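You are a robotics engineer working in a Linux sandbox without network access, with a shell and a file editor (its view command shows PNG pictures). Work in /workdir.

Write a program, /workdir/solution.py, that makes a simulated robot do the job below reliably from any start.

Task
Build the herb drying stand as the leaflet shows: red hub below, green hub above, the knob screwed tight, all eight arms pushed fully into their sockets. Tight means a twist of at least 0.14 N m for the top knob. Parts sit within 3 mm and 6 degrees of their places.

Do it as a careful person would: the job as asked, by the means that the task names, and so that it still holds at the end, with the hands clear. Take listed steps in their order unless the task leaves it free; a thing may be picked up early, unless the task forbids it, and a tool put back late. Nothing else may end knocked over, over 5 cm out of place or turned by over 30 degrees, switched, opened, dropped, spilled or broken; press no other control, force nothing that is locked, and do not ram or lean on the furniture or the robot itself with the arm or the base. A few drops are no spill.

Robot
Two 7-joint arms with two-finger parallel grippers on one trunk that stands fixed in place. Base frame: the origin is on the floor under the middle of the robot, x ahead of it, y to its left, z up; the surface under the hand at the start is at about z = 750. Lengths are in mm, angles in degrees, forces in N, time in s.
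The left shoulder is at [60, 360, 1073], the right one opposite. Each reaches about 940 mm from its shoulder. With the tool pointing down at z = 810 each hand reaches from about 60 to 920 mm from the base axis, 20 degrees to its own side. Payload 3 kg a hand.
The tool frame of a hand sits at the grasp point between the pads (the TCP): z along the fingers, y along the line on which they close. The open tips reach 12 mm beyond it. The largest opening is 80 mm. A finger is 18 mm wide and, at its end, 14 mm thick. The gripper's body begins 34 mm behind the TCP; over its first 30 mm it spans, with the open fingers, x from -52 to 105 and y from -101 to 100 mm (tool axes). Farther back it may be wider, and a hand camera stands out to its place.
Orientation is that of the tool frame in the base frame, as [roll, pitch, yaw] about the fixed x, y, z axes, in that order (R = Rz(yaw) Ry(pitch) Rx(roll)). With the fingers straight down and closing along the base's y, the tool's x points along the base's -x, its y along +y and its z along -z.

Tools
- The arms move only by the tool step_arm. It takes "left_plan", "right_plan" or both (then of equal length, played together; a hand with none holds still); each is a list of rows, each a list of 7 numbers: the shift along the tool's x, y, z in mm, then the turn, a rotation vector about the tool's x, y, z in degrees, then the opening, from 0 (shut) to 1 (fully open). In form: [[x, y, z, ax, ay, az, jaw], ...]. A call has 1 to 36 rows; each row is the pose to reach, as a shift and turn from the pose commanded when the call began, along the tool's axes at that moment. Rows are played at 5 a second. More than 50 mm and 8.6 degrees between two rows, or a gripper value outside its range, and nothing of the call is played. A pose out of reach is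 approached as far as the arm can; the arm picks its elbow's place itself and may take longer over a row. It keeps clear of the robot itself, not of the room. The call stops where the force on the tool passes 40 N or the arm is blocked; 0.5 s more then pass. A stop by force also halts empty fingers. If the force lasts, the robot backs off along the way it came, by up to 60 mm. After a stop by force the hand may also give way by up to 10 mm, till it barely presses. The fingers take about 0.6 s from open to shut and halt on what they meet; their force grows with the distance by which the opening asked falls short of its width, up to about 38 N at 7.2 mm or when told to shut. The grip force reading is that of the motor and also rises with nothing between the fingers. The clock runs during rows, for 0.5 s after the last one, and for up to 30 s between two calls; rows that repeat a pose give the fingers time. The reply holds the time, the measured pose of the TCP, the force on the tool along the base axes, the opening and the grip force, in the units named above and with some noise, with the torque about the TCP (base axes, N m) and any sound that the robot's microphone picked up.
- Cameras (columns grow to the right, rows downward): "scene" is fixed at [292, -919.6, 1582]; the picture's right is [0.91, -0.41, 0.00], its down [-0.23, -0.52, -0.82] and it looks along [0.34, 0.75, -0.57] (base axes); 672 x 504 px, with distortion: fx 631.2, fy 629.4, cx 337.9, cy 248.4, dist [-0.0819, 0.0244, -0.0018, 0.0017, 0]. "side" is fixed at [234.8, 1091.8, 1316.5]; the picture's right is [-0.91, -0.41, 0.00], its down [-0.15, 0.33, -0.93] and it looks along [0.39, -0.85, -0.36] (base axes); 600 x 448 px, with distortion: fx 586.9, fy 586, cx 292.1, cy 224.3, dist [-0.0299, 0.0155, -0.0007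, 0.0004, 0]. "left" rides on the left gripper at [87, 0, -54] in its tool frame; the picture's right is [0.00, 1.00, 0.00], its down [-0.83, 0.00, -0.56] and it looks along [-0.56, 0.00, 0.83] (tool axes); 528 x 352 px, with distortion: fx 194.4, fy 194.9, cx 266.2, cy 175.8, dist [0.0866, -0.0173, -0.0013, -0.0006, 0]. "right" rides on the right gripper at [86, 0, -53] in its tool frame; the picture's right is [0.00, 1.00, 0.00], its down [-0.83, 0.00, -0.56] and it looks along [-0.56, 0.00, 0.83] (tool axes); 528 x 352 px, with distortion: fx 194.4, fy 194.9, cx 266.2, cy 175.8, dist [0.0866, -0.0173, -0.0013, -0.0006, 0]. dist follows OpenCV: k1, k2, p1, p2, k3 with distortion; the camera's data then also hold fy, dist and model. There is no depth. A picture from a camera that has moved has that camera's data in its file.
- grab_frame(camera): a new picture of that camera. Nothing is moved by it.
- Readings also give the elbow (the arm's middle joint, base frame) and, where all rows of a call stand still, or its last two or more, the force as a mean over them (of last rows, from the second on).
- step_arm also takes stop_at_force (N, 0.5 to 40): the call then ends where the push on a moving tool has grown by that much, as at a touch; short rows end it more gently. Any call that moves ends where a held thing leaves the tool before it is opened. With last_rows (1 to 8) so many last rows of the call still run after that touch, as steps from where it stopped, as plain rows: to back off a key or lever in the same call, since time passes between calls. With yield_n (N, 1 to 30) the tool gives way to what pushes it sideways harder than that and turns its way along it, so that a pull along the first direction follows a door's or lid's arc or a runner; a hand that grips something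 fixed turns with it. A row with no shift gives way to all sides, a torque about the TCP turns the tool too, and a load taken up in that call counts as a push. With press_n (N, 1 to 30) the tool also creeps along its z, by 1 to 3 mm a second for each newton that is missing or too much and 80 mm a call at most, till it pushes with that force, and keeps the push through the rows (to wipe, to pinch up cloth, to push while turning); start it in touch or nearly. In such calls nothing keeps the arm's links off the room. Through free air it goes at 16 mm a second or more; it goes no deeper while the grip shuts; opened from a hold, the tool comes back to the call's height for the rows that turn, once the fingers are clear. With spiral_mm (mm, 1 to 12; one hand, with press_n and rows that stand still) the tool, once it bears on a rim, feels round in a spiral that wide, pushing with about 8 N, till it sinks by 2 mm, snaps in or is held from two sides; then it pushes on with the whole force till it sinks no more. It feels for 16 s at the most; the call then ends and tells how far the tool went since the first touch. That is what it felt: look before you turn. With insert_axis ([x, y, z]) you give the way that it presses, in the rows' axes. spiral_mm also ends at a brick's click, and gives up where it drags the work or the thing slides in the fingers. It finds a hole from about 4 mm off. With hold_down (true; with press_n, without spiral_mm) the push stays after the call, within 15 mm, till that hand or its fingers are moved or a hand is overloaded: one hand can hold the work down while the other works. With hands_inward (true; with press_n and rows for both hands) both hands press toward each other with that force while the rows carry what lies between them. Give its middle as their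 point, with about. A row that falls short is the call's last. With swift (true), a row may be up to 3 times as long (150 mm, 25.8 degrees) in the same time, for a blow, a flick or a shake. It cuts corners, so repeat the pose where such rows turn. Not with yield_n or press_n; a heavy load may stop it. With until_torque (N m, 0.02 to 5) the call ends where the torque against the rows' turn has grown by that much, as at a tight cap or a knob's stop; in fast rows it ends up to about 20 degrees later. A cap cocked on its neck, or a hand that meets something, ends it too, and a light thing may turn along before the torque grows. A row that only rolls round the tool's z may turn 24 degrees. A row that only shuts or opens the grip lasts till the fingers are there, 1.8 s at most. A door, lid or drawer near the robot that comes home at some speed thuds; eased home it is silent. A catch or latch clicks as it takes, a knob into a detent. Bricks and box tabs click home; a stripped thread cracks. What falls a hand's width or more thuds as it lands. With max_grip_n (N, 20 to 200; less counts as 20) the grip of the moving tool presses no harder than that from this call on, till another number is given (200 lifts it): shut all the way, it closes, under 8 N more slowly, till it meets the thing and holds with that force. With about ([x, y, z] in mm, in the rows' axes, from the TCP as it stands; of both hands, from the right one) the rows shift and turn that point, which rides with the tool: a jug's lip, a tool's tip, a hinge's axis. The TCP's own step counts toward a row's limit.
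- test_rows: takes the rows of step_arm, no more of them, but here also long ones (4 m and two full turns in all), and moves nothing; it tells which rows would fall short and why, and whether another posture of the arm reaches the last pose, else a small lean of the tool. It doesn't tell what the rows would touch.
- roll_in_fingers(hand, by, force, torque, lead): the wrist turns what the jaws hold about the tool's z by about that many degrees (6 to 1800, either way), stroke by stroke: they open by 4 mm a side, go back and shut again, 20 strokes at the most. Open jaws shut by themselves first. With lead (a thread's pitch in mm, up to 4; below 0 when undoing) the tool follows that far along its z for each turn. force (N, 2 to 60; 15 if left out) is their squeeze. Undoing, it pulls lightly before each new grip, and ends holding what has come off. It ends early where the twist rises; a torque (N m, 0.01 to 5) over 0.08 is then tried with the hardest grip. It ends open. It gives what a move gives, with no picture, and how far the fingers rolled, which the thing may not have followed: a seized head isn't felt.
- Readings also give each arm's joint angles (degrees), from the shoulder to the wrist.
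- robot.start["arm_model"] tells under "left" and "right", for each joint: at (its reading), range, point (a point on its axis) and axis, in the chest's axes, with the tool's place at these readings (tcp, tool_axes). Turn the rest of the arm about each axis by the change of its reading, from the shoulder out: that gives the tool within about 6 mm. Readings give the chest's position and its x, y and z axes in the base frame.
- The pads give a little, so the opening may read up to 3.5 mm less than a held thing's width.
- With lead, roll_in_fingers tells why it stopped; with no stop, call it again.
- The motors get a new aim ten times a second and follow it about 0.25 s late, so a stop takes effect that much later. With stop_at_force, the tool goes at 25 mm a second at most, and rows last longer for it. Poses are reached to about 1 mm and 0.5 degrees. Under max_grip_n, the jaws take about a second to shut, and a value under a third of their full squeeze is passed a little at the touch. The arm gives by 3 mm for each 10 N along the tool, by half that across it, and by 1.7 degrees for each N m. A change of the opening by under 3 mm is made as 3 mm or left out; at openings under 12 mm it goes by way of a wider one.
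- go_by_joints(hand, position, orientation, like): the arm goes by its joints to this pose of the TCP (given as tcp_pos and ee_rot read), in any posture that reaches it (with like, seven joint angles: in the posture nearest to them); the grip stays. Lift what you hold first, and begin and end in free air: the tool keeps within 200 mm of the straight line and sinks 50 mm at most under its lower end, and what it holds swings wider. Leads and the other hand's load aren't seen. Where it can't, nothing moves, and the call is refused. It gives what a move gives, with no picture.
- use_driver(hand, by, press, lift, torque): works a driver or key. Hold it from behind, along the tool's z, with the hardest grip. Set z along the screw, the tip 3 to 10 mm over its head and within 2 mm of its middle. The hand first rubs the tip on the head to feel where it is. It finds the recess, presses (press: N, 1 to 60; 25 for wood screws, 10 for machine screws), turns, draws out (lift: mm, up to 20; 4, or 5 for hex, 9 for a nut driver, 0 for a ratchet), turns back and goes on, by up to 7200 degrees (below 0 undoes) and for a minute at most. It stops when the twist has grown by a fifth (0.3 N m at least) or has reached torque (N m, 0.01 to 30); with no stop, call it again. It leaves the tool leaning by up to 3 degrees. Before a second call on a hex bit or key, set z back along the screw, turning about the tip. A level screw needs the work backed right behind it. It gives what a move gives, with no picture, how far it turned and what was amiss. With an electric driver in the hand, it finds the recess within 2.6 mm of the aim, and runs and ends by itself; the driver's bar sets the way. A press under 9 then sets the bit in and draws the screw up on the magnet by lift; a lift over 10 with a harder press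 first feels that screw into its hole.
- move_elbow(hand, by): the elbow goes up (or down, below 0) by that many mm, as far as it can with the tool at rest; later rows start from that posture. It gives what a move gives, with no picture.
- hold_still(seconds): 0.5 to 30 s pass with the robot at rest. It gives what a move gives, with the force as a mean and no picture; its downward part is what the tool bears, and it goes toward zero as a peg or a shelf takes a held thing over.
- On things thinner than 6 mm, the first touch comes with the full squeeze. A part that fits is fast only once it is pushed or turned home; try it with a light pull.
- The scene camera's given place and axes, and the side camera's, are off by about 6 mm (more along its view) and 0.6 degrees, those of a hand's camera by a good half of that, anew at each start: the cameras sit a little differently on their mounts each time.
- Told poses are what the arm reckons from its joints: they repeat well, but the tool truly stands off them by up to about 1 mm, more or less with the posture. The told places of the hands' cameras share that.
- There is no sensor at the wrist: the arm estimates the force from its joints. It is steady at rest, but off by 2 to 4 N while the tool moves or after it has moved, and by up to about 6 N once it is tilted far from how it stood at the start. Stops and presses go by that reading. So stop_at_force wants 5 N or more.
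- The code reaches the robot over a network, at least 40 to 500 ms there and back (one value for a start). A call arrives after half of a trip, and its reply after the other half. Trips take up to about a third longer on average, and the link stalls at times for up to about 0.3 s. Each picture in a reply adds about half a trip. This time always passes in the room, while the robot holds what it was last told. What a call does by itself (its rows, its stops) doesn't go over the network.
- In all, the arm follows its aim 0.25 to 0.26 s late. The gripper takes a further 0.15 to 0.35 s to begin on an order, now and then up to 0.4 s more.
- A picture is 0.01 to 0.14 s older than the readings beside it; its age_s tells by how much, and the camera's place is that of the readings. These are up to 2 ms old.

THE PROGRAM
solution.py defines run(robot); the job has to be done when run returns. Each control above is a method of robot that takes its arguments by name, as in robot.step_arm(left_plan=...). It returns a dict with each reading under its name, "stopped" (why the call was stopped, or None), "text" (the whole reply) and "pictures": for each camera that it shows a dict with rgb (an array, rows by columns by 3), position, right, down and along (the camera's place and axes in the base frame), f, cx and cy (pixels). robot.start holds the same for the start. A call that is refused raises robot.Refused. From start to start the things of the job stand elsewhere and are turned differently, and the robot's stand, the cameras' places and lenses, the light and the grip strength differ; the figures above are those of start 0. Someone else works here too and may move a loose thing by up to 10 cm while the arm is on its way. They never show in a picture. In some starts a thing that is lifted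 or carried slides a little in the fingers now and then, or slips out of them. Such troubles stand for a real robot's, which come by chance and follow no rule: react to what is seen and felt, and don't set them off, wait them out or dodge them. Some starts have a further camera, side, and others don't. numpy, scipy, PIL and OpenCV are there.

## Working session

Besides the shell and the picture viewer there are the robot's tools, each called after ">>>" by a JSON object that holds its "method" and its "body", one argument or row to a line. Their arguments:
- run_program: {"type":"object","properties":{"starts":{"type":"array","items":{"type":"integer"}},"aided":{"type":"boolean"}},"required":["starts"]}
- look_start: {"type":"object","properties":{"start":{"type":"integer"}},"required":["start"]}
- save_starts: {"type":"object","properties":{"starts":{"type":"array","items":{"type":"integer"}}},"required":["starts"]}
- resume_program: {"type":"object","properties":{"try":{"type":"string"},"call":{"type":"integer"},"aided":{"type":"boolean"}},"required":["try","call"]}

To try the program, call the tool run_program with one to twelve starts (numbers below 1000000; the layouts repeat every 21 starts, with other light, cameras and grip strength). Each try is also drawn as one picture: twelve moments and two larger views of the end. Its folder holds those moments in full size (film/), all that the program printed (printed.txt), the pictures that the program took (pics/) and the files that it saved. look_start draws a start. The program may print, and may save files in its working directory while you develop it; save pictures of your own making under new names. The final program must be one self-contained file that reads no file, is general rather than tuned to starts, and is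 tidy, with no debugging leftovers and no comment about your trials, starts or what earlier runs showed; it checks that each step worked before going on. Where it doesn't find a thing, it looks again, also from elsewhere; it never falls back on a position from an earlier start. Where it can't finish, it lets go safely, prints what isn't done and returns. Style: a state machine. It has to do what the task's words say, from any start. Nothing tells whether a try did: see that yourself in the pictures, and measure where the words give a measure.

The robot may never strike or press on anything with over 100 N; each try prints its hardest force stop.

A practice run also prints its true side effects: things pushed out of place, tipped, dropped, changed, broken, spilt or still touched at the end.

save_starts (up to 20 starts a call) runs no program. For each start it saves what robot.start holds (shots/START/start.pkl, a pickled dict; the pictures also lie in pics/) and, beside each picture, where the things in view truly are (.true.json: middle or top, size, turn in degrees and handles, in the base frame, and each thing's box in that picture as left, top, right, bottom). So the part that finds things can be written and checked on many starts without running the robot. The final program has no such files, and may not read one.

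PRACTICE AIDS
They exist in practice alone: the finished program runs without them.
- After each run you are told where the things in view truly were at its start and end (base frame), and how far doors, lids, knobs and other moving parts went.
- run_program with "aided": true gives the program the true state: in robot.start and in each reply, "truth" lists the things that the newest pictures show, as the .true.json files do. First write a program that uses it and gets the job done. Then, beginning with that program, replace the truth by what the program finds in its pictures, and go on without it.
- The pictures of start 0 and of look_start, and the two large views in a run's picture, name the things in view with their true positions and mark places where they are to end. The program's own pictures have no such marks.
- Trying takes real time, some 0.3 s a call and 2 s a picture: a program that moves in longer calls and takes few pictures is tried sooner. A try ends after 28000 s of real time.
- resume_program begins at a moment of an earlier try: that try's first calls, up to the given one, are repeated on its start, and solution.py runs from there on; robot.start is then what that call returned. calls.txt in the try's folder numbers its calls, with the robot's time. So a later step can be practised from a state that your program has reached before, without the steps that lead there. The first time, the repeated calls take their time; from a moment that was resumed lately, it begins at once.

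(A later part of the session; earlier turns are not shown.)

```bash
cd /workdir && cat src/i_plan.py src/j_bench.py
```

```text
# ----------------------------------------------------------------------------
# Planning: which hand holds a thing where, so that it can be both taken and put in place
# ----------------------------------------------------------------------------

APPROACH, LIFT = 45.0, 50.0


class Grasp(NamedTuple):
    T: np.ndarray        # the tool's pose in the thing's frame
    width: float         # what the opening reads when the thing is held
    cost: float
    firm: bool = True    # whether it will do for fitting the thing to another

    @property
    def opening(self):
        return self.width + 18


@lru_cache(maxsize=None)
def grasps(kind):
    """The ways in which a thing can be held."""
    def around(base, width, leans, cost, yaws=range(0, 360, 15), depth=0.0):
        """Across base's z, with the hand leaning away from that axis."""
        return [Grasp(base @ turn(Z, yaw) @ turn(Y, sign * lean) @ DOWN @ shift(z=-depth), width, cost(lean))
                for yaw, lean in product(yaws, leans) for sign in (1, -1)[:1 + (lean > 0)]]

    if kind in HUBS:
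        notches = np.arange(0, 360, 90) + 45 * (kind == "red")
        found = around(shift(z=12), 42.8, np.arange(0, 38, 7.5), lambda lean: (lean / 32) ** 4, notches, 5)
        loose = around(shift(z=12), 42.8, np.arange(0, 46, 7.5), lambda lean: 2.0, notches, 8)
        for k, depth in product(range(4), (2, 6)):
            tube = socket(kind, k) @ shift(z=-8)
            loose += around(tube, 17.6, range(30, 101, 10), lambda lean: 0.6 * depth + ((lean - 60) / 50) ** 2, depth=depth)
        return found + [grasp._replace(firm=False) for grasp in loose]
    if kind in ("spacer", "knob"):
        base, width = (shift(z=20), 29.4) if kind == "spacer" else (shift(z=18), 27.9)
        return (around(base, width, range(0, 76, 15), lambda lean: (lean / 55) ** 2)
                + around(base @ shift(z=2), width, range(33, 52, 3), lambda lean: 5.0, range(0, 360, 10), depth=5.5))
    if kind == "foot":
        return around(shift(z=32), 41.7, range(0, 22, 7), lambda lean: (lean / 30) ** 2)
    if kind == "post":
        return around(shift(z=88), 21.6, range(55, 106, 10), lambda lean: ((lean - 85) / 35) ** 2)
    found = []
    for z, depth in product((45, 57, 70, 85), (3, 7.3)):
        found += around(shift(z=z), 11.1, range(40, 121, 10), lambda lean: ((lean - 75) / 45) ** 2 + 2 * (depth > 5), depth=depth)
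    return [grasp._replace(cost=grasp.cost + 4 * blindness(grasp.T)) for grasp in found]


def blindness(tool):
    """How badly the camera of a hand that holds an arm sees the socket before the arm's end, from 0 to 1."""
    camera, mouth = np.array([87.0, 0, -54]), -13 * Z
    x, _, z = apply(inverse(tool), mouth) - camera
    bearing = np.degrees(np.arctan2(-x, z))
    return max(ramp(bearing, 60, 72), ramp(bearing, 4, -6), ramp(angle(apply(tool, camera) - mouth, Z), 28, 12))


def relabelled(body):
    """The poses that a thing can as well be said to have."""
    ends = [HERE]
    if body.kind in ("spacer", "arm"):
        ends.append(shift(z=2 * MIDDLE[body.kind]) @ turn(X, 180))
    T = body.T
    if body.kind in ("spacer", "knob", "arm") and abs(T[2, 2]) < 0.9:
        T = frame(T[:3, 3], T[:3, 2], Z)
    return [T @ end for end in ends]


class Goal(NamedTuple):
    """Where a thing is let go, the pose from which it goes straight there, and what speaks against this choice."""
    T: np.ndarray
    before: np.ndarray
    cost: float = 0.0
    is_joint: bool = False


class Plan(NamedTuple):
    cost: float
    side: str
    T: np.ndarray        # the thing's pose before it is taken
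    grasp: Grasp
    goal: Goal


class Reach:
    """What it costs a hand to stand at tool poses; it needs the least gap to things, and is glad of the ample one."""

    def __init__(self, space, least=1.0, ample=4.0):
        self.space, self.least, self.ample, self.known = space, least, ample, {}

    def __call__(self, T, opening):
        key = opening, *np.round(T[:3, 1:].ravel() * np.tile((50, 50, 1), 3)).astype(int)
            self.known[key] = self.rate(T, opening)

    def rate(self, T, opening):
        if T[2, 2] > 0.3 or not self.space.link.may_reach(T[:3, 3], T[:3, 2]):
            return np.inf, None
        strain, joints = self.space.link.easiest(T)
        gap = -np.inf if joints is None else self.space.hand_gap(T, opening)
        if gap < self.least or self.space.arm_gap(joints) < 0:
            return np.inf, None
        return strain + 2 * max((self.ample - gap) / (self.ample - 1), 0) ** 1.5 * np.sqrt(self.ample / 4), joints

    def along(self, poses, opening):
        """The greatest cost on straight ways through the poses."""
        return max(self(T, opening)[0] for A, B in zip(poses, poses[1:]) for T in [A] + line(A, B, 16))


def ample_gap(goals):
    """By the stand a hand wants room to spare, as the thing may come to sit otherwise in its fingers."""
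    return 13.0 if any(goal.is_joint for goal in goals) else 4.0


def best_goal(reach, grasp, goals, start, limit=np.inf):
    """The cost and the goal to which a thing in this grasp is best taken from the posture start."""
    options = []
    for goal in goals:
        if goal.cost < limit and (grasp.firm or not goal.is_joint):
            cost, joints = reach(goal.T @ grasp.T, grasp.opening)
            if joints is not None:
                options.append((cost, goal.cost + np.sum(((joints - start) / 220) ** 2), goal))
    best = limit, None
    for cost, extra, goal in sorted(options, key=lambda option: option[0] + option[1]):
        if cost + extra >= best[0]:
            break
        T = goal.T @ grasp.T
        cost = extra + (cost + reach.along([goal.before @ grasp.T, T, T @ shift(z=-APPROACH)], grasp.opening)) / 2
        if cost < best[0]:
            best = cost, goal
    return best


def make_plan(bench, body, goals, lift=LIFT * Z, avoid=(), least_gap=1.0):
    """The easiest way for a hand to take a thing to one of the goals, or None; avoid lists tool poses that failed."""
    best = Plan(np.inf, None, None, None, None)
    for side in sorted(SIDES, key=lambda side: -SIGN[side] * body.middle[1]):
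        taking = Reach(bench.space(side, visits=[]), least_gap)
        lifting = Reach(bench.space(side, body, visits=[]), least_gap)
        placing = Reach(lifting.space, ample=ample_gap(goals))
        options = []
        for T, grasp in product(relabelled(body), grasps(body.kind)):
            tool = T @ grasp.T
            steep = tool[2, 2] < -0.45 or tool[2, 3] > bench.board.top + 60
            if steep and grasp.cost < best.cost and (grasp.firm or not any(goal.is_joint for goal in goals)):
                cost = grasp.cost + sum(2 * np.exp(-np.sum((between(tool, other) / 15) ** 2)) for other in avoid)
                options.append((cost + taking(tool, grasp.opening)[0], cost, T, grasp))
        for least, cost, T, grasp in sorted(options, key=first):
            if least >= best.cost:
                break
            tool = T @ grasp.T
            rest, goal = best_goal(placing, grasp, goals, taking(tool, grasp.opening)[1], best.cost - least)
            if goal is not None:
                worst = max(taking.along([tool @ shift(z=-APPROACH), tool], grasp.opening),
                            lifting.along([tool, pose(lift) @ tool], grasp.width))
                best = min(best, Plan((least + cost + worst) / 2 + rest, side, T, grasp, goal), key=first)
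    return best if best.side else None


class Joint(NamedTuple):
    """How a part goes on its host, down its own z."""
    host: str
    seat: np.ndarray     # the part's place in the host's frame
    entry: float         # how far above that place the two meet
    headings: int        # in how many ways it fits round its axis
    releases: tuple      # how far above its place it may be let go; below floor it is pushed home
    floor: float = 0.0   # how far above its place it comes to rest
    aim: float = 0.0     # how far beside the axis, along the seat's x, it is brought to the host


def on_post(kind):
    return shift(z=SEAT[kind] - SEAT["post"])


def in_socket(hub, k):
    """An arm is aimed high: a stand that gives way to it lifts the socket, and so toward the arm's line."""
    return Joint(hub, socket(hub, k) @ shift(z=-SOCKET_DEPTH), SOCKET_DEPTH, 24, (-2,), aim=2.0)


JOINTS = {"post": Joint("foot", shift(z=SEAT["post"]), 22.0, 4, (-1,)),
          "red": Joint("post", on_post("red"), POST_TOP - on_post("red")[2, 3], 4, (1, 12, 24, 36, 50)),
          "spacer": Joint("post", on_post("spacer"), POST_TOP - on_post("spacer")[2, 3], 24, (1, 12, 24)),
          "green": Joint("post", on_post("green"), POST_TOP - on_post("green")[2, 3], 4, (1,)),
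          "knob": Joint("green", shift(z=SEAT["knob"] - SEAT["green"]), 12.0, 24, (6.0,), 7.1),
          **{f"{hub} arm {n + 1}": in_socket(hub, k) for hub in HUBS for n, k in enumerate((0, 1, 3, 2))}}
HOVER = 5.0


def kind_of(name):
    return "arm" if "arm" in name else name


def seat_goals(joint, host):
    """The ways in which a part can be put on its host at the pose host."""
    seats = [host @ joint.seat @ turn(Z, 360 * k / joint.headings) for k in range(joint.headings)]
    return [Goal(T @ shift(z=release), T @ shift(z=joint.entry + HOVER + 25), max(release, 0) / 30, True)
            for T in seats for release in joint.releases]


# ----------------------------------------------------------------------------
# The bench: what is where, and getting about on it
# ----------------------------------------------------------------------------

KIT = {"foot": 1, "red": 1, "green": 1, "spacer": 1, "knob": 1, "post": 1, "arm": 8}
REST_PLACES = {"arm": (20, 110), "post": (10, 175)}
HEADROOM = 25.0
TOUCH_FORCE = 10.0
GOOD, FAIR, POOR = 0.8, 0.55, 0.43   # shares of a thing's edges that must be found


class Trouble(Exception):
    """A step did not go as it should."""


def vacant(body, others):
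    """Whether a body's place is not already that of another."""
    taken = cKDTree(np.vstack([apply(b.T, CLOUDS[b.kind]) for b in others if b.kind != "rest"] + [FAR_AWAY]))
    return np.mean(taken.query(apply(body.T, CLOUDS[body.kind]))[0] < 8) < 0.3


def from_above(slant, slack):
    """A wish to look down at about that many degrees from the vertical."""
    return lambda way, axes: ((angle(way, Z) - slant) / slack) ** 2


def unlike(views, target):
    """A wish to look down on a target from another side than the views did, and with the hand turned otherwise."""
    def wish(way, axes):
        cost = from_above(30, 25)(way, axes)
        for view in views:
            turned = np.degrees(Rotation.from_matrix(view.tools[view.side][:3, :3].T @ axes).magnitude())
            apart = angle(way, view.eye[:3, 3] - target)
            cost += 4 * np.exp(-(turned / 70) ** 2) + 4 * np.exp(-(apart / 30) ** 2)
        return cost
    return wish


class Bench:
    def __init__(self, robot):
        self.rig = Rig(robot)
        self.board = Board(shift(700, 0, TABLE_HEIGHT + Board.THICKNESS), (200, 450))   # the area to search at first
        self.things = []
        self.stand = {}       # the parts that are in their places, by the name of their joint
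        self.looks = 0

    @property
    def held(self):
        return next((body for body in self.things if body.hand), None)

    @property
    def next_part(self):
        return next((name for name in JOINTS if name not in self.stand), None)

    def bodies(self, *skip):
        return [body for body in self.things if body not in skip]

    def loose(self, kind):
        return [body for body in self.things if body.kind == kind and body not in self.stand.values()]

    def aloft(self, body):
        return body.middle[2] > self.board.top + 45

    def nearer_hand(self, point):
        return min(SIDES, key=lambda side: np.linalg.norm(point - self.rig.links[side].shoulder))

    def space(self, side, *skip, visits=None, headroom=0.0):
        visits = [self.rig.tools[OTHER[side]]] if visits is None else visits
        return Space(self.rig, self.board, side, self.bodies(*skip), visits, headroom)

    # Moving through free air

    def way_to(self, side, joints):
        return self.space(side, headroom=HEADROOM).route(self.rig.joints[side], joints, self.rig.widths[side])

    def way_for(self, side, T):
        """A free way to one of the postures that put the tool at T, or None."""
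        postures = (self.rig.links[side].easiest(T, self.rig.joints[side], bond)[1] for bond in (0.12, 1.5, 0))
        return next(filter(None, (self.way_to(side, joints) for joints in postures if joints is not None)), None)

    def travel(self, side, T, others_first=True):
        """Takes a hand to T; if the other one bars the way, that is parked first."""
        way = self.way_for(side, T)
        if way is None and others_first:
            self.park(OTHER[side], False)
            way = self.way_for(side, T)
        if way is None:
            raise Trouble(f"no free way for the {side} hand")
        self.follow(side, way, T)

    def follow(self, side, way, T):
        """Goes through postures; the last one puts the tool at T."""
        tools = [*self.rig.links[side].forward(np.array(way))[2][:-1], T]
        for start, goal, tool in zip([self.rig.joints[side]] + way, way, tools):
            self.swing(side, start, goal, tool)

    def swing(self, side, start, goal, T):
        """Goes from posture to posture, in parts that keep the tool near a straight line and that the robot accepts."""
        rig, middle = self.rig, (start + goal) / 2
        A, M, B = rig.links[side].forward(np.array([start, middle, goal]))[2]
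        stopped = None
        whole = np.linalg.norm((M - (A + B) / 2)[:3, 3]) < 40
        if whole:
            try:
                stopped = rig.swing_to(side, T, goal)
            except rig.robot.Refused:
                whole = np.abs(goal - start).max() < 15
                stopped = whole and rig.go({side: T}, 15, stop_at_force=2 * TOUCH_FORCE)
        if stopped:
            raise Trouble(f"the {side} arm did not get through: {stopped}")
        if not whole:
            self.swing(side, start, middle, M)
            self.swing(side, middle, goal, T)

    def park(self, side, others_first=True):
        T = shift(480, 420 * SIGN[side], self.board.top + 270) @ turn(Z, -60 * SIGN[side]) @ DOWN
        if np.linalg.norm(self.rig.tools[side][:3, 3] - T[:3, 3]) > 30:
            self.travel(side, T, others_first)

    def watch(self, side, points, wish, distance=(105, 170), skip=(), visits=()):
        """A view from where a hand's camera sees the points well, clear of the other hand's visits, or None."""
        self.looks += 1
        space = self.space(side, visits=[self.rig.tools[OTHER[side]], *visits], headroom=HEADROOM)
        for T, joints in vantages(self.rig, space, side, points, self.bodies(*skip), wish, distance, self.looks):
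            way = self.way_to(side, joints)
            if way:
                self.follow(side, way, T)
                if self.rig.openings[side] < FULL_OPENING - 5:
                    self.rig.grip({side: FULL_OPENING})
                return self.rig.look(side)
        return None

    def watch_alone(self, points, wish, side=None, **options):
        """A view of the points by the nearer empty hand, with the other one out of the way."""
        nearer = self.nearer_hand(points.mean(0))
        for side in [side] if side else [OTHER[self.held.hand]] if self.held else [nearer, OTHER[nearer]]:
            self.park(OTHER[side])
            if view := self.watch(side, points, wish, **options):
                return view
        raise Trouble("no place to look from")

    # Finding out where things are

    def overview(self):
        """Pictures from above of the board's three thirds."""
        x, y = self.board.half
        for middle in (0.64 * y, 0, -0.64 * y):
            patch = [(u, middle + v, 15) for u in np.linspace(-x, x + 40, 5) for v in np.linspace(-y, y, 5) * 0.36]
            yield self.watch_alone(apply(self.board.T, patch), from_above(0, 18), distance=(250, 320))

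    def take_stock(self, views, kinds):
        """Adds the things of these kinds that the views show and that are not yet known."""
        for kind in kinds:
            missing = KIT[kind] - sum(body.kind == kind for body in self.things)
            found = [option for view in views if missing for option in recognise(view, self.board, kind, self.things, missing + 1)]
            for _, body in sorted(found, key=first, reverse=True):
                if missing and vacant(body, self.things):
                    self.things.append(body)
                    missing -= 1

    def mark_rests(self, body):
        """Notes the blocks under a long thing that lies higher than the board."""
        if body.kind in ON_RESTS and abs(body.middle[2] - self.board.top - ON_RESTS[body.kind]) < 2.5:
            for z in REST_PLACES[body.kind]:
                rest = Body("rest", frame((*apply(body.T, z * Z)[:2], self.board.top + ON_RESTS["arm"]), body.T[:3, 2], Z))
                same = [b for b in self.loose("rest") if np.linalg.norm(b.middle - rest.middle) < 35]
                self.things = self.bodies(*same) + [rest]

    def calibrate(self, side, foot, far_views):
        """Measures how a hand's camera really sits on its mount, from several sides of the foot."""
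        rig, views, places = self.rig, [], []
        points = apply(foot.T, CLOUDS["foot"][::9])
        for _ in range(8):
            view = self.watch_alone(points, unlike(views, foot.middle), side, distance=(135, 190), skip=[foot])
            seen = Body("foot", foot.T)
            free = Free([seen], [8, 8, 5, 0.5, 0.5, 20])
            fit([view], [free], self.bodies(foot), spans=(16, 12, 8, 6))
            if measure([view], free, self.bodies(foot)) > FAIR:
                views.append(view)
                places.append(seen.T[:3, 3])
            if len(views) == 5:
                break
        else:
            raise Trouble(f"the {side} camera does not see the foot well")
        rows = np.vstack([np.hstack([np.eye(3), -view.eye[:3, :3]]) for view in views] + [np.eye(6)[3:] / 6])
        solution = np.linalg.lstsq(rows, np.r_[np.ravel(places), 0, 0, 0], rcond=None)[0]
        rig.mounts[side] = rig.mounts[side] @ pose(solution[3:])
        foot.T = pose((*solution[:2], self.board.top), seen.T[:3, :3])
        far_views = [view for view in far_views if view.side == side]
        fit(views, [resting(foot, self.board, 3)], self.things, told_mount=rig.told_mounts[side])
        free = [resting(body, self.board, 4) for body in [foot] + self.bodies(foot) if body.kind != "rest"]
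        fit(views + far_views, free, self.things, (6, 6, 4, 3, 2, 2), rig.told_mounts[side])
        if min(free[0].match([k]) for k in range(len(views))) < FAIR:
            rig.mounts[side] = rig.told_mounts[side]
            raise Trouble(f"the {side} camera's pictures of the foot disagree")

    def missing(self):
        return [kind for kind, count in KIT.items() if sum(body.kind == kind for body in self.things) < count]

    def search(self):
        """Looks over the board until every part is known. If one stays lost, it may have been taken for another."""
        overview, views = self.overview(), []
        while self.missing() and (view := next(overview, None)):
            views.append(view)
            self.take_stock([view], self.missing())
        if self.missing():
            lying = [b for kind in KIT for b in self.loose(kind) if b.hand is None and not self.aloft(b)]
            self.things = self.bodies(*lying)
            self.take_stock(views, KIT)
            for body in lying:
                if body.kind in self.missing() and vacant(body, self.things):
                    self.things.append(body)

    def locate(self, kind, body=None):
        """A loose thing of a kind (body, if that is still to be found), measured from near, and the view of it."""
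        for attempt in range(6):
            if not self.loose(kind):
                self.search()
                continue
            body = body or self.loose(kind)[0]
            believed, others = body.middle, self.bodies(body)
            near = (150, 200) if kind == "post" else (115, 170)
            view = self.watch_alone(apply(body.T, CLOUDS[kind][::7]), from_above(20, 25), distance=near, skip=[body])
            if measure([view], resting(body, self.board, 3), others) < GOOD or kind == "arm":
                seen = [b.T for _, b in recognise(view, self.board, kind, others) if vacant(b, others)]
                body.T = best_of(view, self.board, kind, [body.T] + seen[:1], others)[1].T
            match, seen = best_of(view, self.board, kind, [body.T] + look_alikes(view, self.board, body), others)
            body.T = seen.T
            if match < FAIR:
                self.things.remove(body)
                body = None
                self.search()
            elif match > GOOD - 0.06 * attempt and np.linalg.norm(body.middle - believed) < 30:
                self.mark_rests(body)
                return body, view
        raise Trouble(f"the {kind} is not to be found")
```

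```bash
cd /workdir && cat src/k_skills.py
```

```text
# ----------------------------------------------------------------------------
# Handling the parts
# ----------------------------------------------------------------------------

FOOT_SHIFT, FOOT_TURN = 40.0, 23.0
SLIDE_SPREAD = (2.0, 0.7, 2.0, 1.5, 3.0, 1.5)   # how a held thing may sit otherwise than it was taken
FOOT_SPREAD = (1.5, 1.5, 0.5, 0.3, 0.3, 2.0)
LEAN_SPREAD = (1.0, 1.0, 0.6, 0.8, 0.8, 2.0)    # the post has play in the foot
SQUARE_TWISTS = 0, 3, -3, 0, 5.5, -5.5          # by which a square that does not go in is turned, try after try
KNOB_TORQUE, KNOB_LEAD = 0.22, 1.2


def in_joint(body):
    """A part that sits in its joint, free to be measured; an arm droops a little."""
    tilt = 2.5 if body.kind == "arm" else 0.7
    return Free([body], (0.5, 0.5, 2.0, tilt, tilt, 2.0), body.T @ shift(z=10))


class Handler(Bench):
    def __init__(self, robot):
        super().__init__(robot)
        self.grasp = None         # the grasp that was last chosen
        self.way_out = None       # the side of a hand that is in a tight place, and its pose outside when it holds a thing
        self.failed_grasps = []
        self.foot_home = None     # where the foot was first seen
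        self.unseated = None      # the name and the body of a part that sits in its joint, but not home

    def move(self, side, T, pace, what, **options):
        """Takes a hand straight to T, and expects it to meet nothing."""
        stopped = self.rig.go({side: T}, pace, **options)
        if stopped or np.linalg.norm(between(T, self.rig.tools[side])[:3]) > 4:
            raise Trouble(f"the {side} hand was held up {what}: {stopped or 'out of reach'}")

    # Taking and leaving

    def take(self, body, plan, view):
        """Shuts a hand on a thing, after a second look at it from where the hand sets out."""
        rig, side = self.rig, plan.side
        body.T = plan.T
        self.park(OTHER[side])
        rig.grip({side: plan.grasp.opening})
        self.travel(side, body.T @ plan.grasp.T @ shift(z=-APPROACH))
        free = Free([body], (2, 2, 2, 1.5, 1.5, 3))
        measure([view, rig.look(side)], free, self.things)
        if free.match([1]) < POOR:
            raise Trouble(f"the {body.kind} is no longer where it was")
        tool = body.T @ plan.grasp.T
        self.way_out, self.grasp = (side, None), plan.grasp
        self.failed_grasps.append(tool)
        self.move(side, tool @ shift(z=-14), 20, f"before the {body.kind}", stop_at_force=TOUCH_FORCE)
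        self.move(side, tool, 7, f"at the {body.kind}", stop_at_force=TOUCH_FORCE)
        rig.grip({side: 0})
        if abs(rig.widths[side] - plan.grasp.width) > 3.5:
            raise Trouble(f"the fingers shut to {rig.widths[side]:.0f} mm on the {body.kind}")
        self.failed_grasps.pop()
        body.T, body.hand = inverse(plan.grasp.T), side

    def still_held(self):
        return self.rig.widths[self.held.hand] > self.grasp.width - 6

    def expect_held(self):
        if not self.still_held():
            raise Trouble(f"the {self.held.kind} has slipped out of the fingers")

    def check_hold(self):
        """Looks how the thing sits in the fingers; gives that view."""
        self.expect_held()
        body = self.held
        view = self.rig.look(body.hand)
        if measure([view], Free([body], SLIDE_SPREAD, HERE), self.things) < FAIR:
            if measure([view], Free([body], 3 * np.array(SLIDE_SPREAD), HERE), self.things, 30) < FAIR:
                raise Trouble(f"the {body.kind} is not clearly seen in the fingers")
        return view

    def pick_up(self, body, plan, view, lift=LIFT * Z):
        self.take(body, plan, view)
        self.move(plan.side, pose(lift) @ self.rig.tools[plan.side], 15, f"lifting the {body.kind}", stop_at_force=2 * TOUCH_FORCE)
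        self.way_out = None
        self.check_hold()

    def open_hand(self, side):
        if body := self.held:
            body.T, body.hand = body.placed(self.rig.tools), None
        self.way_out = side, None
        self.rig.grip({side: self.grasp.opening})

    def let_go(self):
        """Opens the fingers and draws the hand back."""
        side, kind = self.held.hand, self.held.kind
        self.open_hand(side)
        self.move(side, self.rig.tools[side] @ shift(z=-APPROACH), 15, f"leaving the {kind}")
        self.way_out = None

    def back_out(self):
        """Frees a hand from a tight place: with the thing if that comes along easily, else without it."""
        rig = self.rig
        if self.held and not self.still_held():
            self.things.remove(self.held)
        if self.way_out:
            side, outside = self.way_out
            if not self.held or outside is None or rig.go({side: outside}, 5, stop_at_force=TOUCH_FORCE):
                self.open_hand(side)
                rig.go({side: rig.tools[side] @ shift(z=-APPROACH)}, 10, stop_at_force=2 * TOUCH_FORCE)
            self.way_out = None

    def choose_goal(self, goals):
        """The best of the goals for the held thing as it sits in the fingers now, or None."""
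        body = self.held
        grasp = self.grasp._replace(T=inverse(body.T))
        reach = Reach(self.space(body.hand, body, visits=[]), -2.0, ample_gap(goals))
        return best_goal(reach, grasp, goals, self.rig.joints[body.hand])[1]

    # Places on the board

    def free_places(self, body):
        """Level poses on the mat with room around them, those near to the thing and to the robot first."""
        x, y = self.board.half - 45
        places = apply(self.board.T, [(u, v, 0) for u in np.arange(-x, x, 20) for v in np.arange(-y, y, 20)])
        others = cKDTree(np.vstack([apply(b.T, CLOUDS[b.kind]) for b in self.bodies(body) if b.hand is None])[:, :2])
        room = others.query(places[:, :2])[0]
        here = apply(body.placed(self.rig.tools), MIDDLE[body.kind] * Z)
        cost = np.linalg.norm(places - here, axis=1) / 3 + places[:, 0] - 3 * np.minimum(room, 90)
        chosen = []
        for k in np.argsort(cost):
            if room[k] > 45 and all(np.linalg.norm(places[k] - place) > 55 for place in chosen):
                chosen.append(places[k])
        return [pose(place, self.board.T[:3, :3]) for place in chosen[:8]]

    def board_goals(self, body):
        """Goals for laying a thing down on the mat."""
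        tree = cKDTree(np.vstack([apply(b.T, CLOUDS[b.kind]) for b in self.bodies(body) if b.hand is None]))
        long = body.kind in ON_RESTS
        way = ways_to_lie(body.kind)[-1 if long else 0][0]
        goals = []
        for (rank, place), yaw in product(enumerate(self.free_places(body)), range(0, 360, 30)):
            T = place @ turn(Z, yaw) @ way
            points = apply(T, CLOUDS[body.kind][::4])
            if tree.query(points)[0].min() > 12 and self.board.inside(points).min() > 5:
                rolled = [T @ turn(Z, roll) for roll in (range(0, 360, 20) if long else [0])]
                goals += [Goal(shift(z=z) @ T, shift(z=LIFT) @ T, rank / 4 + z / 3) for T in rolled for z in range(1, 14, 3)]
        return goals

    def set_down(self):
        body, side = self.held, self.held.hand
        goal = self.choose_goal(self.board_goals(body))
        if goal is None:
            raise Trouble(f"no place to lay the {body.kind} down")
        self.park(OTHER[side])
        self.travel(side, goal.before @ inverse(body.T))
        self.expect_held()
        self.way_out = side, self.rig.tools[side]
        self.rig.go({side: goal.T @ inverse(body.T)}, 10, stop_at_force=TOUCH_FORCE)
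        self.let_go()

    # The foot

    def foot_goals(self, foot):
        """Poses a little nearer to the robot, turned so that one hand or the other can serve the far sockets."""
        home, here = self.foot_home, foot.T[:3, 3]
        wanted = FOOT_TURN if home[1] > 20 else np.interp(home[1], (-150, -50), (-14, -19))
        axes = (turn(Z, np.clip(wrap(wanted - heading(foot.T[:3, 0]), 90), -FOOT_TURN, FOOT_TURN)) @ foot.T)[:3, :3]
        others = cKDTree(np.vstack([apply(b.T, CLOUDS[b.kind]) for b in self.bodies(foot)])[:, :2])
        places = [home - share * FOOT_SHIFT * turn(Z, bearing)[:3, 0]
                  for share, bearing in product((1, 0.75, 0.5, 0.25), (0, 20, -20, 40, -40))]
        goals = []
        for place in [here] + [p for p in places if others.query(np.linspace(here, p, 8)[1:, :2])[0].min() > 65]:
            far = min(np.linalg.norm((place - link.shoulder)[:2]) for link in self.rig.links.values())
            cost = (place[0] - home[0] + FOOT_SHIFT + max(far - 770, 0)) / 4
            goals.append(Goal(pose((*place[:2], here[2]), axes), foot.T, max(cost, 0)))
        return goals

    def slide_foot(self):
        foot, view = self.locate("foot")
        plan = make_plan(self, foot, self.foot_goals(foot), lift=0 * Z, avoid=self.failed_grasps)
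        if plan is None:
            raise Trouble("the foot is out of reach")
        step = inverse(plan.T) @ plan.goal.T
        self.take(foot, plan, view)
        self.move(plan.side, foot.placed(self.rig.tools) @ step @ plan.grasp.T, 5, "sliding the foot", swing=3)
        self.let_go()
        if measure([self.rig.look(plan.side)], resting(foot, self.board, 2), self.things) < FAIR:
            raise Trouble("the foot is not where it was left")
        self.stand["foot"] = foot

    # Joining a part to the stand

    def host_free(self, name):
        """A part of the stand, free to be measured; the post and all that is on it lean together."""
        host, upper = self.stand[name], list(self.stand.values())[1:]
        if name == "foot":
            return Free([host], FOOT_SPREAD, host.T, upper)
        return Free([host], LEAN_SPREAD, self.stand["post"].T @ shift(z=11), [b for b in upper if b is not host])

    def admit(self, name, body):
        """Counts a part to the stand. A hub's first socket is the one farthest from the robot."""
        if name in HUBS:
            body.T = max((body.T @ turn(Z, 90 * k) for k in range(4)), key=lambda T: (T @ socket(name, 0))[0, 3])
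        self.stand[name] = body

    def height_over_seat(self, name, body):
        joint = JOINTS[name]
        return (inverse(self.stand[joint.host].T @ joint.seat) @ body.placed(self.rig.tools))[2, 3]

    def is_home(self, name, body):
        return self.height_over_seat(name, body) < JOINTS[name].floor + 2.2

    def side_view(self, name, across):
        """The points about a joint that tell how it stands, and a wish to see them from the side, square to across."""
        joint = JOINTS[name]
        seat = self.stand[joint.host].T @ joint.seat
        low, high = (-20, ARM_LENGTH + 15) if kind_of(name) == "arm" else (joint.entry - 45, joint.entry + 35)
        points = apply(seat, [(x, y, z) for z in np.linspace(low, high, 6) for x, y in ((8, 0), (-4, 7), (-4, -7))])
        rise = 30 if name == "post" else 8

        def wish(way, axes):
            return 4 * (way @ across) ** 2 + ((90 - angle(way, seat[:3, 2]) - rise) / 30) ** 2
        return points, wish

    def leans(self, name, free):
        """Steps by which a host may have leaned away from a push along its joint, or to either side."""
        joint = JOINTS[name]
        way = frame(self.stand["foot"].T[:3, 3], Z, 1e-3 * X - (self.stand[joint.host].T @ joint.seat)[:3, 2])
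        edge = way @ shift(x=25)
        tilts = product((0, 0.8, -0.8), (0.7, 1.4, 2.1, 2.8, 0, -0.7, -1.4))
        return [between(free.pivot, edge @ turn((*tilt, 0)) @ inverse(edge) @ free.pivot) for tilt in tilts]

    def see_joint(self, name, views):
        """Measures the host and the held part together; gives the Free of each, and their covariance if both are seen."""
        free = host, part = self.host_free(JOINTS[name].host), Free([self.held], SLIDE_SPREAD, HERE)
        hints = self.leans(name, host)
        fit(views, free, self.things, (8, 6, 4, 3, 2))
        if host.in_view and host.match() < GOOD - 0.03:
            measure(views, host, self.things, 6, GOOD - 0.03, hints)
        if part.in_view and part.match() < GOOD - 0.05:
            measure(views, part, self.things, 12, GOOD - 0.05)
        variances = fit(views, free, self.things, (5, 3, 2, 2))[:12, :12]
        return host, part, None if any(f.in_view and f.match() < POOR for f in free) else variances

    def gauge(self, name, views):
        """Measures a joint before it is made; gives the way across it that is least sure, and the doubt in mm."""
        joint, tools = JOINTS[name], self.rig.tools
        host, part, variances = self.see_joint(name, views)
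        if variances is None:
            raise Trouble(f"the {joint.host} and the {self.held.kind} are not clearly seen together")
        mouth = self.stand[joint.host].T @ joint.seat @ shift(z=joint.entry)
        lever = mouth[:3, :2].T @ np.hstack([-host.lever(mouth[:3, 3], tools), part.lever(mouth[:3, 3], tools)])
        doubts, ways = np.linalg.eigh(lever @ variances @ lever.T)
        return mouth[:3, :2] @ ways[:, 1], np.sqrt(doubts[1])

    def seen_height(self, name):
        """How far over its place the held part stands by both cameras; what is believed stays as it is."""
        *free, variances = self.see_joint(name, [self.rig.look(side) for side in SIDES])
        height = np.inf if variances is None else self.height_over_seat(name, self.held)
        for f in free:
            f.place(np.zeros(6))
        return height

    def tool_at(self, name, roll, height):
        """The tool's pose that holds the part at a height over its place, rolled about the joint's axis."""
        joint = JOINTS[name]
        aside = joint.aim * np.interp(joint.entry - height, (2, 6, 10), (1, 0.4, 0.15))
        return self.stand[joint.host].T @ joint.seat @ shift(x=aside, z=height) @ roll @ inverse(self.held.T)

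    def slide(self, name, roll, height):
        """Takes the held part along its joint to a height, or until it meets with force; tells if it did."""
        start = self.height_over_seat(name, self.held)
        heights = [*np.linspace(start, height, 2 + int(abs(height - start) / 2))[1:], height]
        path = [self.tool_at(name, roll, h) for h in heights]
        stopped = self.rig.play({self.held.hand: path}, stop_at_force=TOUCH_FORCE)
        self.expect_held()
        return stopped

    def push_home(self, name, roll, release):
        """Pushes the held part into its joint, a little way at first; tells if it is seen to get there."""
        joint = JOINTS[name]

        def short_of(height):
            self.slide(name, roll, height)
            return self.seen_height(name) - max(height, joint.floor)

        begun = joint.entry - (20 if joint.host == "post" else 6)
        if begun > release and short_of(begun) > 2.8:
            return False
        short = short_of(release)
        for _ in range(2):
            if joint.aim and 0.6 < short < 5:   # the post has leaned away before the push
                release -= min(short + 1, 3)
                short = short_of(release)
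        return short < (1.6 if release <= joint.floor else 3)

    def join(self, name, goal):
        """Brings the held part before its joint, lines it up by both cameras, and puts it in."""
        rig, body, joint = self.rig, self.held, JOINTS[name]
        side, helper, host = body.hand, OTHER[body.hand], self.stand[joint.host]
        step = inverse(host.T @ joint.seat) @ goal.T
        roll, release = pose(axes=step[:3, :3]), step[2, 3]
        self.park(helper)
        self.travel(side, goal.before @ inverse(body.T))
        self.gauge(name, [self.check_hold()])
        self.way_out = side, rig.tools[side]
        hover = self.tool_at(name, roll, joint.entry + HOVER + 3)
        self.move(side, hover, 10, f"before the {joint.host}", stop_at_force=TOUCH_FORCE)
        views = [rig.look(side)]
        unsure, doubt = self.gauge(name, views)[0], np.inf
        visits = [self.tool_at(name, roll, release) @ shift(z=-back) for back in (0, APPROACH)]
        while len(views) < 3 and doubt > 0.22:
            view = self.watch(helper, *self.side_view(name, unsure), (105, 260), (host, body), visits)
            if view is None:
                break
            views.append(view)
            unsure, doubt = self.gauge(name, views)

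        for attempt, twist in enumerate(SQUARE_TWISTS if joint.headings == 4 else (0, 0, 0)):
            twisted = roll @ turn(Z, twist)
            self.slide(name, twisted, joint.entry + HOVER - 2)
            if twist == 0:
                self.gauge(name, (views[1:-1] if attempt == 0 else []) + [rig.look(helper), rig.look(side)])
            if self.push_home(name, twisted, release):
                break
            if self.slide(name, twisted, joint.entry + HOVER + 3):
                raise Trouble(f"the {name} sticks in the {joint.host}")
        else:
            raise Trouble(f"the {name} does not go in")
        self.let_go()
        self.confirm(name, body, joint.seat @ roll, [rig.look(s) for s in SIDES])

    def confirm(self, name, body, seat, views):
        """Checks that a part that was let go sits in its place, and counts it to the stand."""
        joint = JOINTS[name]
        host = self.stand[joint.host]
        free = self.host_free(joint.host)
        measure(views, free, self.bodies(body), 6, GOOD - 0.03, self.leans(name, free))
        body.T = host.T @ seat @ shift(z=joint.floor)
        if measure(views, in_joint(body), self.things) < FAIR or not self.is_home(name, body):
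            raise Trouble(f"the {name} is not seen in its place")
        self.admit(name, body)

    # The knob

    def screw_knob(self):
        """Rolls the knob until the twist has risen and the knob is seen down on the green hub."""
        rig, knob, green = self.rig, self.stand["knob"], self.stand["green"]
        grasp = grasps("knob")[0]
        options, reaches = [], {side: Reach(self.space(side, knob, visits=[])) for side in SIDES}
        for side, yaw in product(SIDES, range(0, 360, 20)):
            T = frame(apply(knob.T @ grasp.T, 0 * Z), -Z, turn(Z, yaw)[:3, 0])
            cost, joints = reaches[side](T, FULL_OPENING)
            if joints is not None and reaches[side](T @ shift(z=-APPROACH), FULL_OPENING)[1] is not None:
                options.append((cost + abs(joints[6] - (JOINT_LOW[6] + JOINT_HIGH[6]) / 2) / 60, side, T))
        if not options:
            raise Trouble("the knob cannot be reached from above")
        _, side, T = min(options, key=first)
        self.park(OTHER[side])
        rig.grip({side: grasp.opening})
        self.travel(side, T @ shift(z=-APPROACH))
        self.way_out, self.grasp = (side, None), grasp
        upright, firm = T[:3, :3], 0
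        for _ in range(12):
            self.see_top(rig.look(side))
            height = self.height_over_seat("knob", knob)
            if firm == 2:
                break
            self.move(side, pose(apply(knob.T @ grasp.T, 0 * Z), upright), 15, "at the knob", stop_at_force=TOUCH_FORCE)
            turns = float(np.clip(360 * (height + 1) / KNOB_LEAD, 240, 720))
            stopped = rig.read(rig.robot.roll_in_fingers(hand=side, by=turns, torque=KNOB_TORQUE, lead=KNOB_LEAD))
            firm = firm + 1 if "torque" in str(stopped) else 0
        if firm < 2 or height > 3.5:
            raise Trouble("the knob does not come tight")
        self.move(side, shift(z=APPROACH) @ rig.tools[side], 15, "leaving the knob")
        self.way_out = None

    def see_top(self, view):
        """Measures the green hub, and with it the whole stand, and the knob's height on it."""
        green, knob = self.stand["green"], self.stand["knob"]
        free = Free([green], (2, 2, 0.5, 0.7, 0.7, 4), green.T, [b for b in self.stand.values() if b is not green])
        if measure([view], free, self.things) < GOOD:
            free.spread = np.array([3, 3, 0.5, 0.7, 0.7, 30])
            if measure([view], free, self.things, 30) < FAIR:
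                raise Trouble("the green hub is not clearly seen under the knob")
        knob.T = green.T @ shift(z=(inverse(green.T) @ knob.T)[2, 3])
        if measure([view], Free([knob], (0.4, 0.4, 3, 0.5, 0.5, 0.1)), self.things, 8) < POOR:
            raise Trouble("the knob is not clearly seen on the post")

    # Looking the stand over

    def find_stand(self, views):
        """Measures the stand as a whole, also where it has been shifted or turned."""
        parts = list(self.stand.values())
        free = Free(parts, (3, 3, 0.5, 0.4, 0.4, 4), parts[0].T)
        options = [(measure(views, free, self.things, 3, GOOD), free.step)]
        if options[0][0] < GOOD - 0.1:
            seen = recognise(views[-1], self.board, "foot", self.bodies(*parts), 1)
            free.spread = np.array([100, 100, 0.5, 0.4, 0.4, 200])
            for body, yaw in product([b for _, b in seen], range(-180, 180, 10)):
                free.place(np.r_[apply(inverse(free.pivot), body.T[:3, 3])[:2], 0, 0, 0, yaw])
                options.append((measure(views[-1:], free, self.things, 1) - abs(yaw) / 3000, free.step))
        match, step = max(options, key=first)
        free.place(step)
        if len(parts) > 1:
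            measure(views, Free(parts[1:], LEAN_SPREAD, parts[1].T @ shift(z=11)), self.things, 1)
        return max(match, measure(views, resting(parts[0], self.board, 1), self.things, 1)) > POOR

    def seen_in_joint(self, name, views):
        """The match and the body of a part that sits in its joint, at the height at which it fits the views best."""
        joint, kind, known = JOINTS[name], kind_of(name), self.stand.get(name)
        seat = known.T @ shift(z=-self.height_over_seat(name, known)) if known else self.stand[joint.host].T @ joint.seat
        options = []
        for height in np.arange(0, joint.entry, 5):
            body = Body(kind, seat @ shift(z=height))
            others = [b for b in self.bodies(known) if b in self.stand.values() or b.hand or vacant(b, [body])]
            options.append((measure(views, in_joint(body), others, 3) - 0.04 * (height > joint.floor), body))
            if options[0][0] > GOOD and kind != "arm":
                break
        return max(options, key=first)

    def review(self):
        """Looks at the stand from three sides, and corrects what is believed of the parts that can come off it."""
        views, parts = [], list(self.stand.values())
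        for _ in range(3):
            points = np.vstack([apply(body.T, CLOUDS[body.kind][::20]) for body in parts])
            views.append(self.watch_alone(points, unlike(views, points.mean(0)), distance=(190, 300), skip=parts))
            found = self.find_stand(views)
        if not found:
            raise Trouble("the stand is not to be found")
        self.unseated = None
        for name, known in reversed(list(self.stand.items())[1:]):
            if known.kind == "arm" or name == list(self.stand)[-1]:
                match, body = self.seen_in_joint(name, views)
                if match < 0.25 or (match > GOOD - 0.1 and not self.is_home(name, body)):
                    self.things.remove(self.stand.pop(name))
        name = self.next_part
        if name and not self.held:
            match, body = self.seen_in_joint(name, views)
            self.things = self.bodies(*filter(self.aloft, self.loose(body.kind)))
            if match > GOOD - 0.15:
                self.things = self.bodies(*self.loose(name)) + [body]
                if self.is_home(name, body):
                    self.admit(name, body)
                else:
                    self.unseated = name, body
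```

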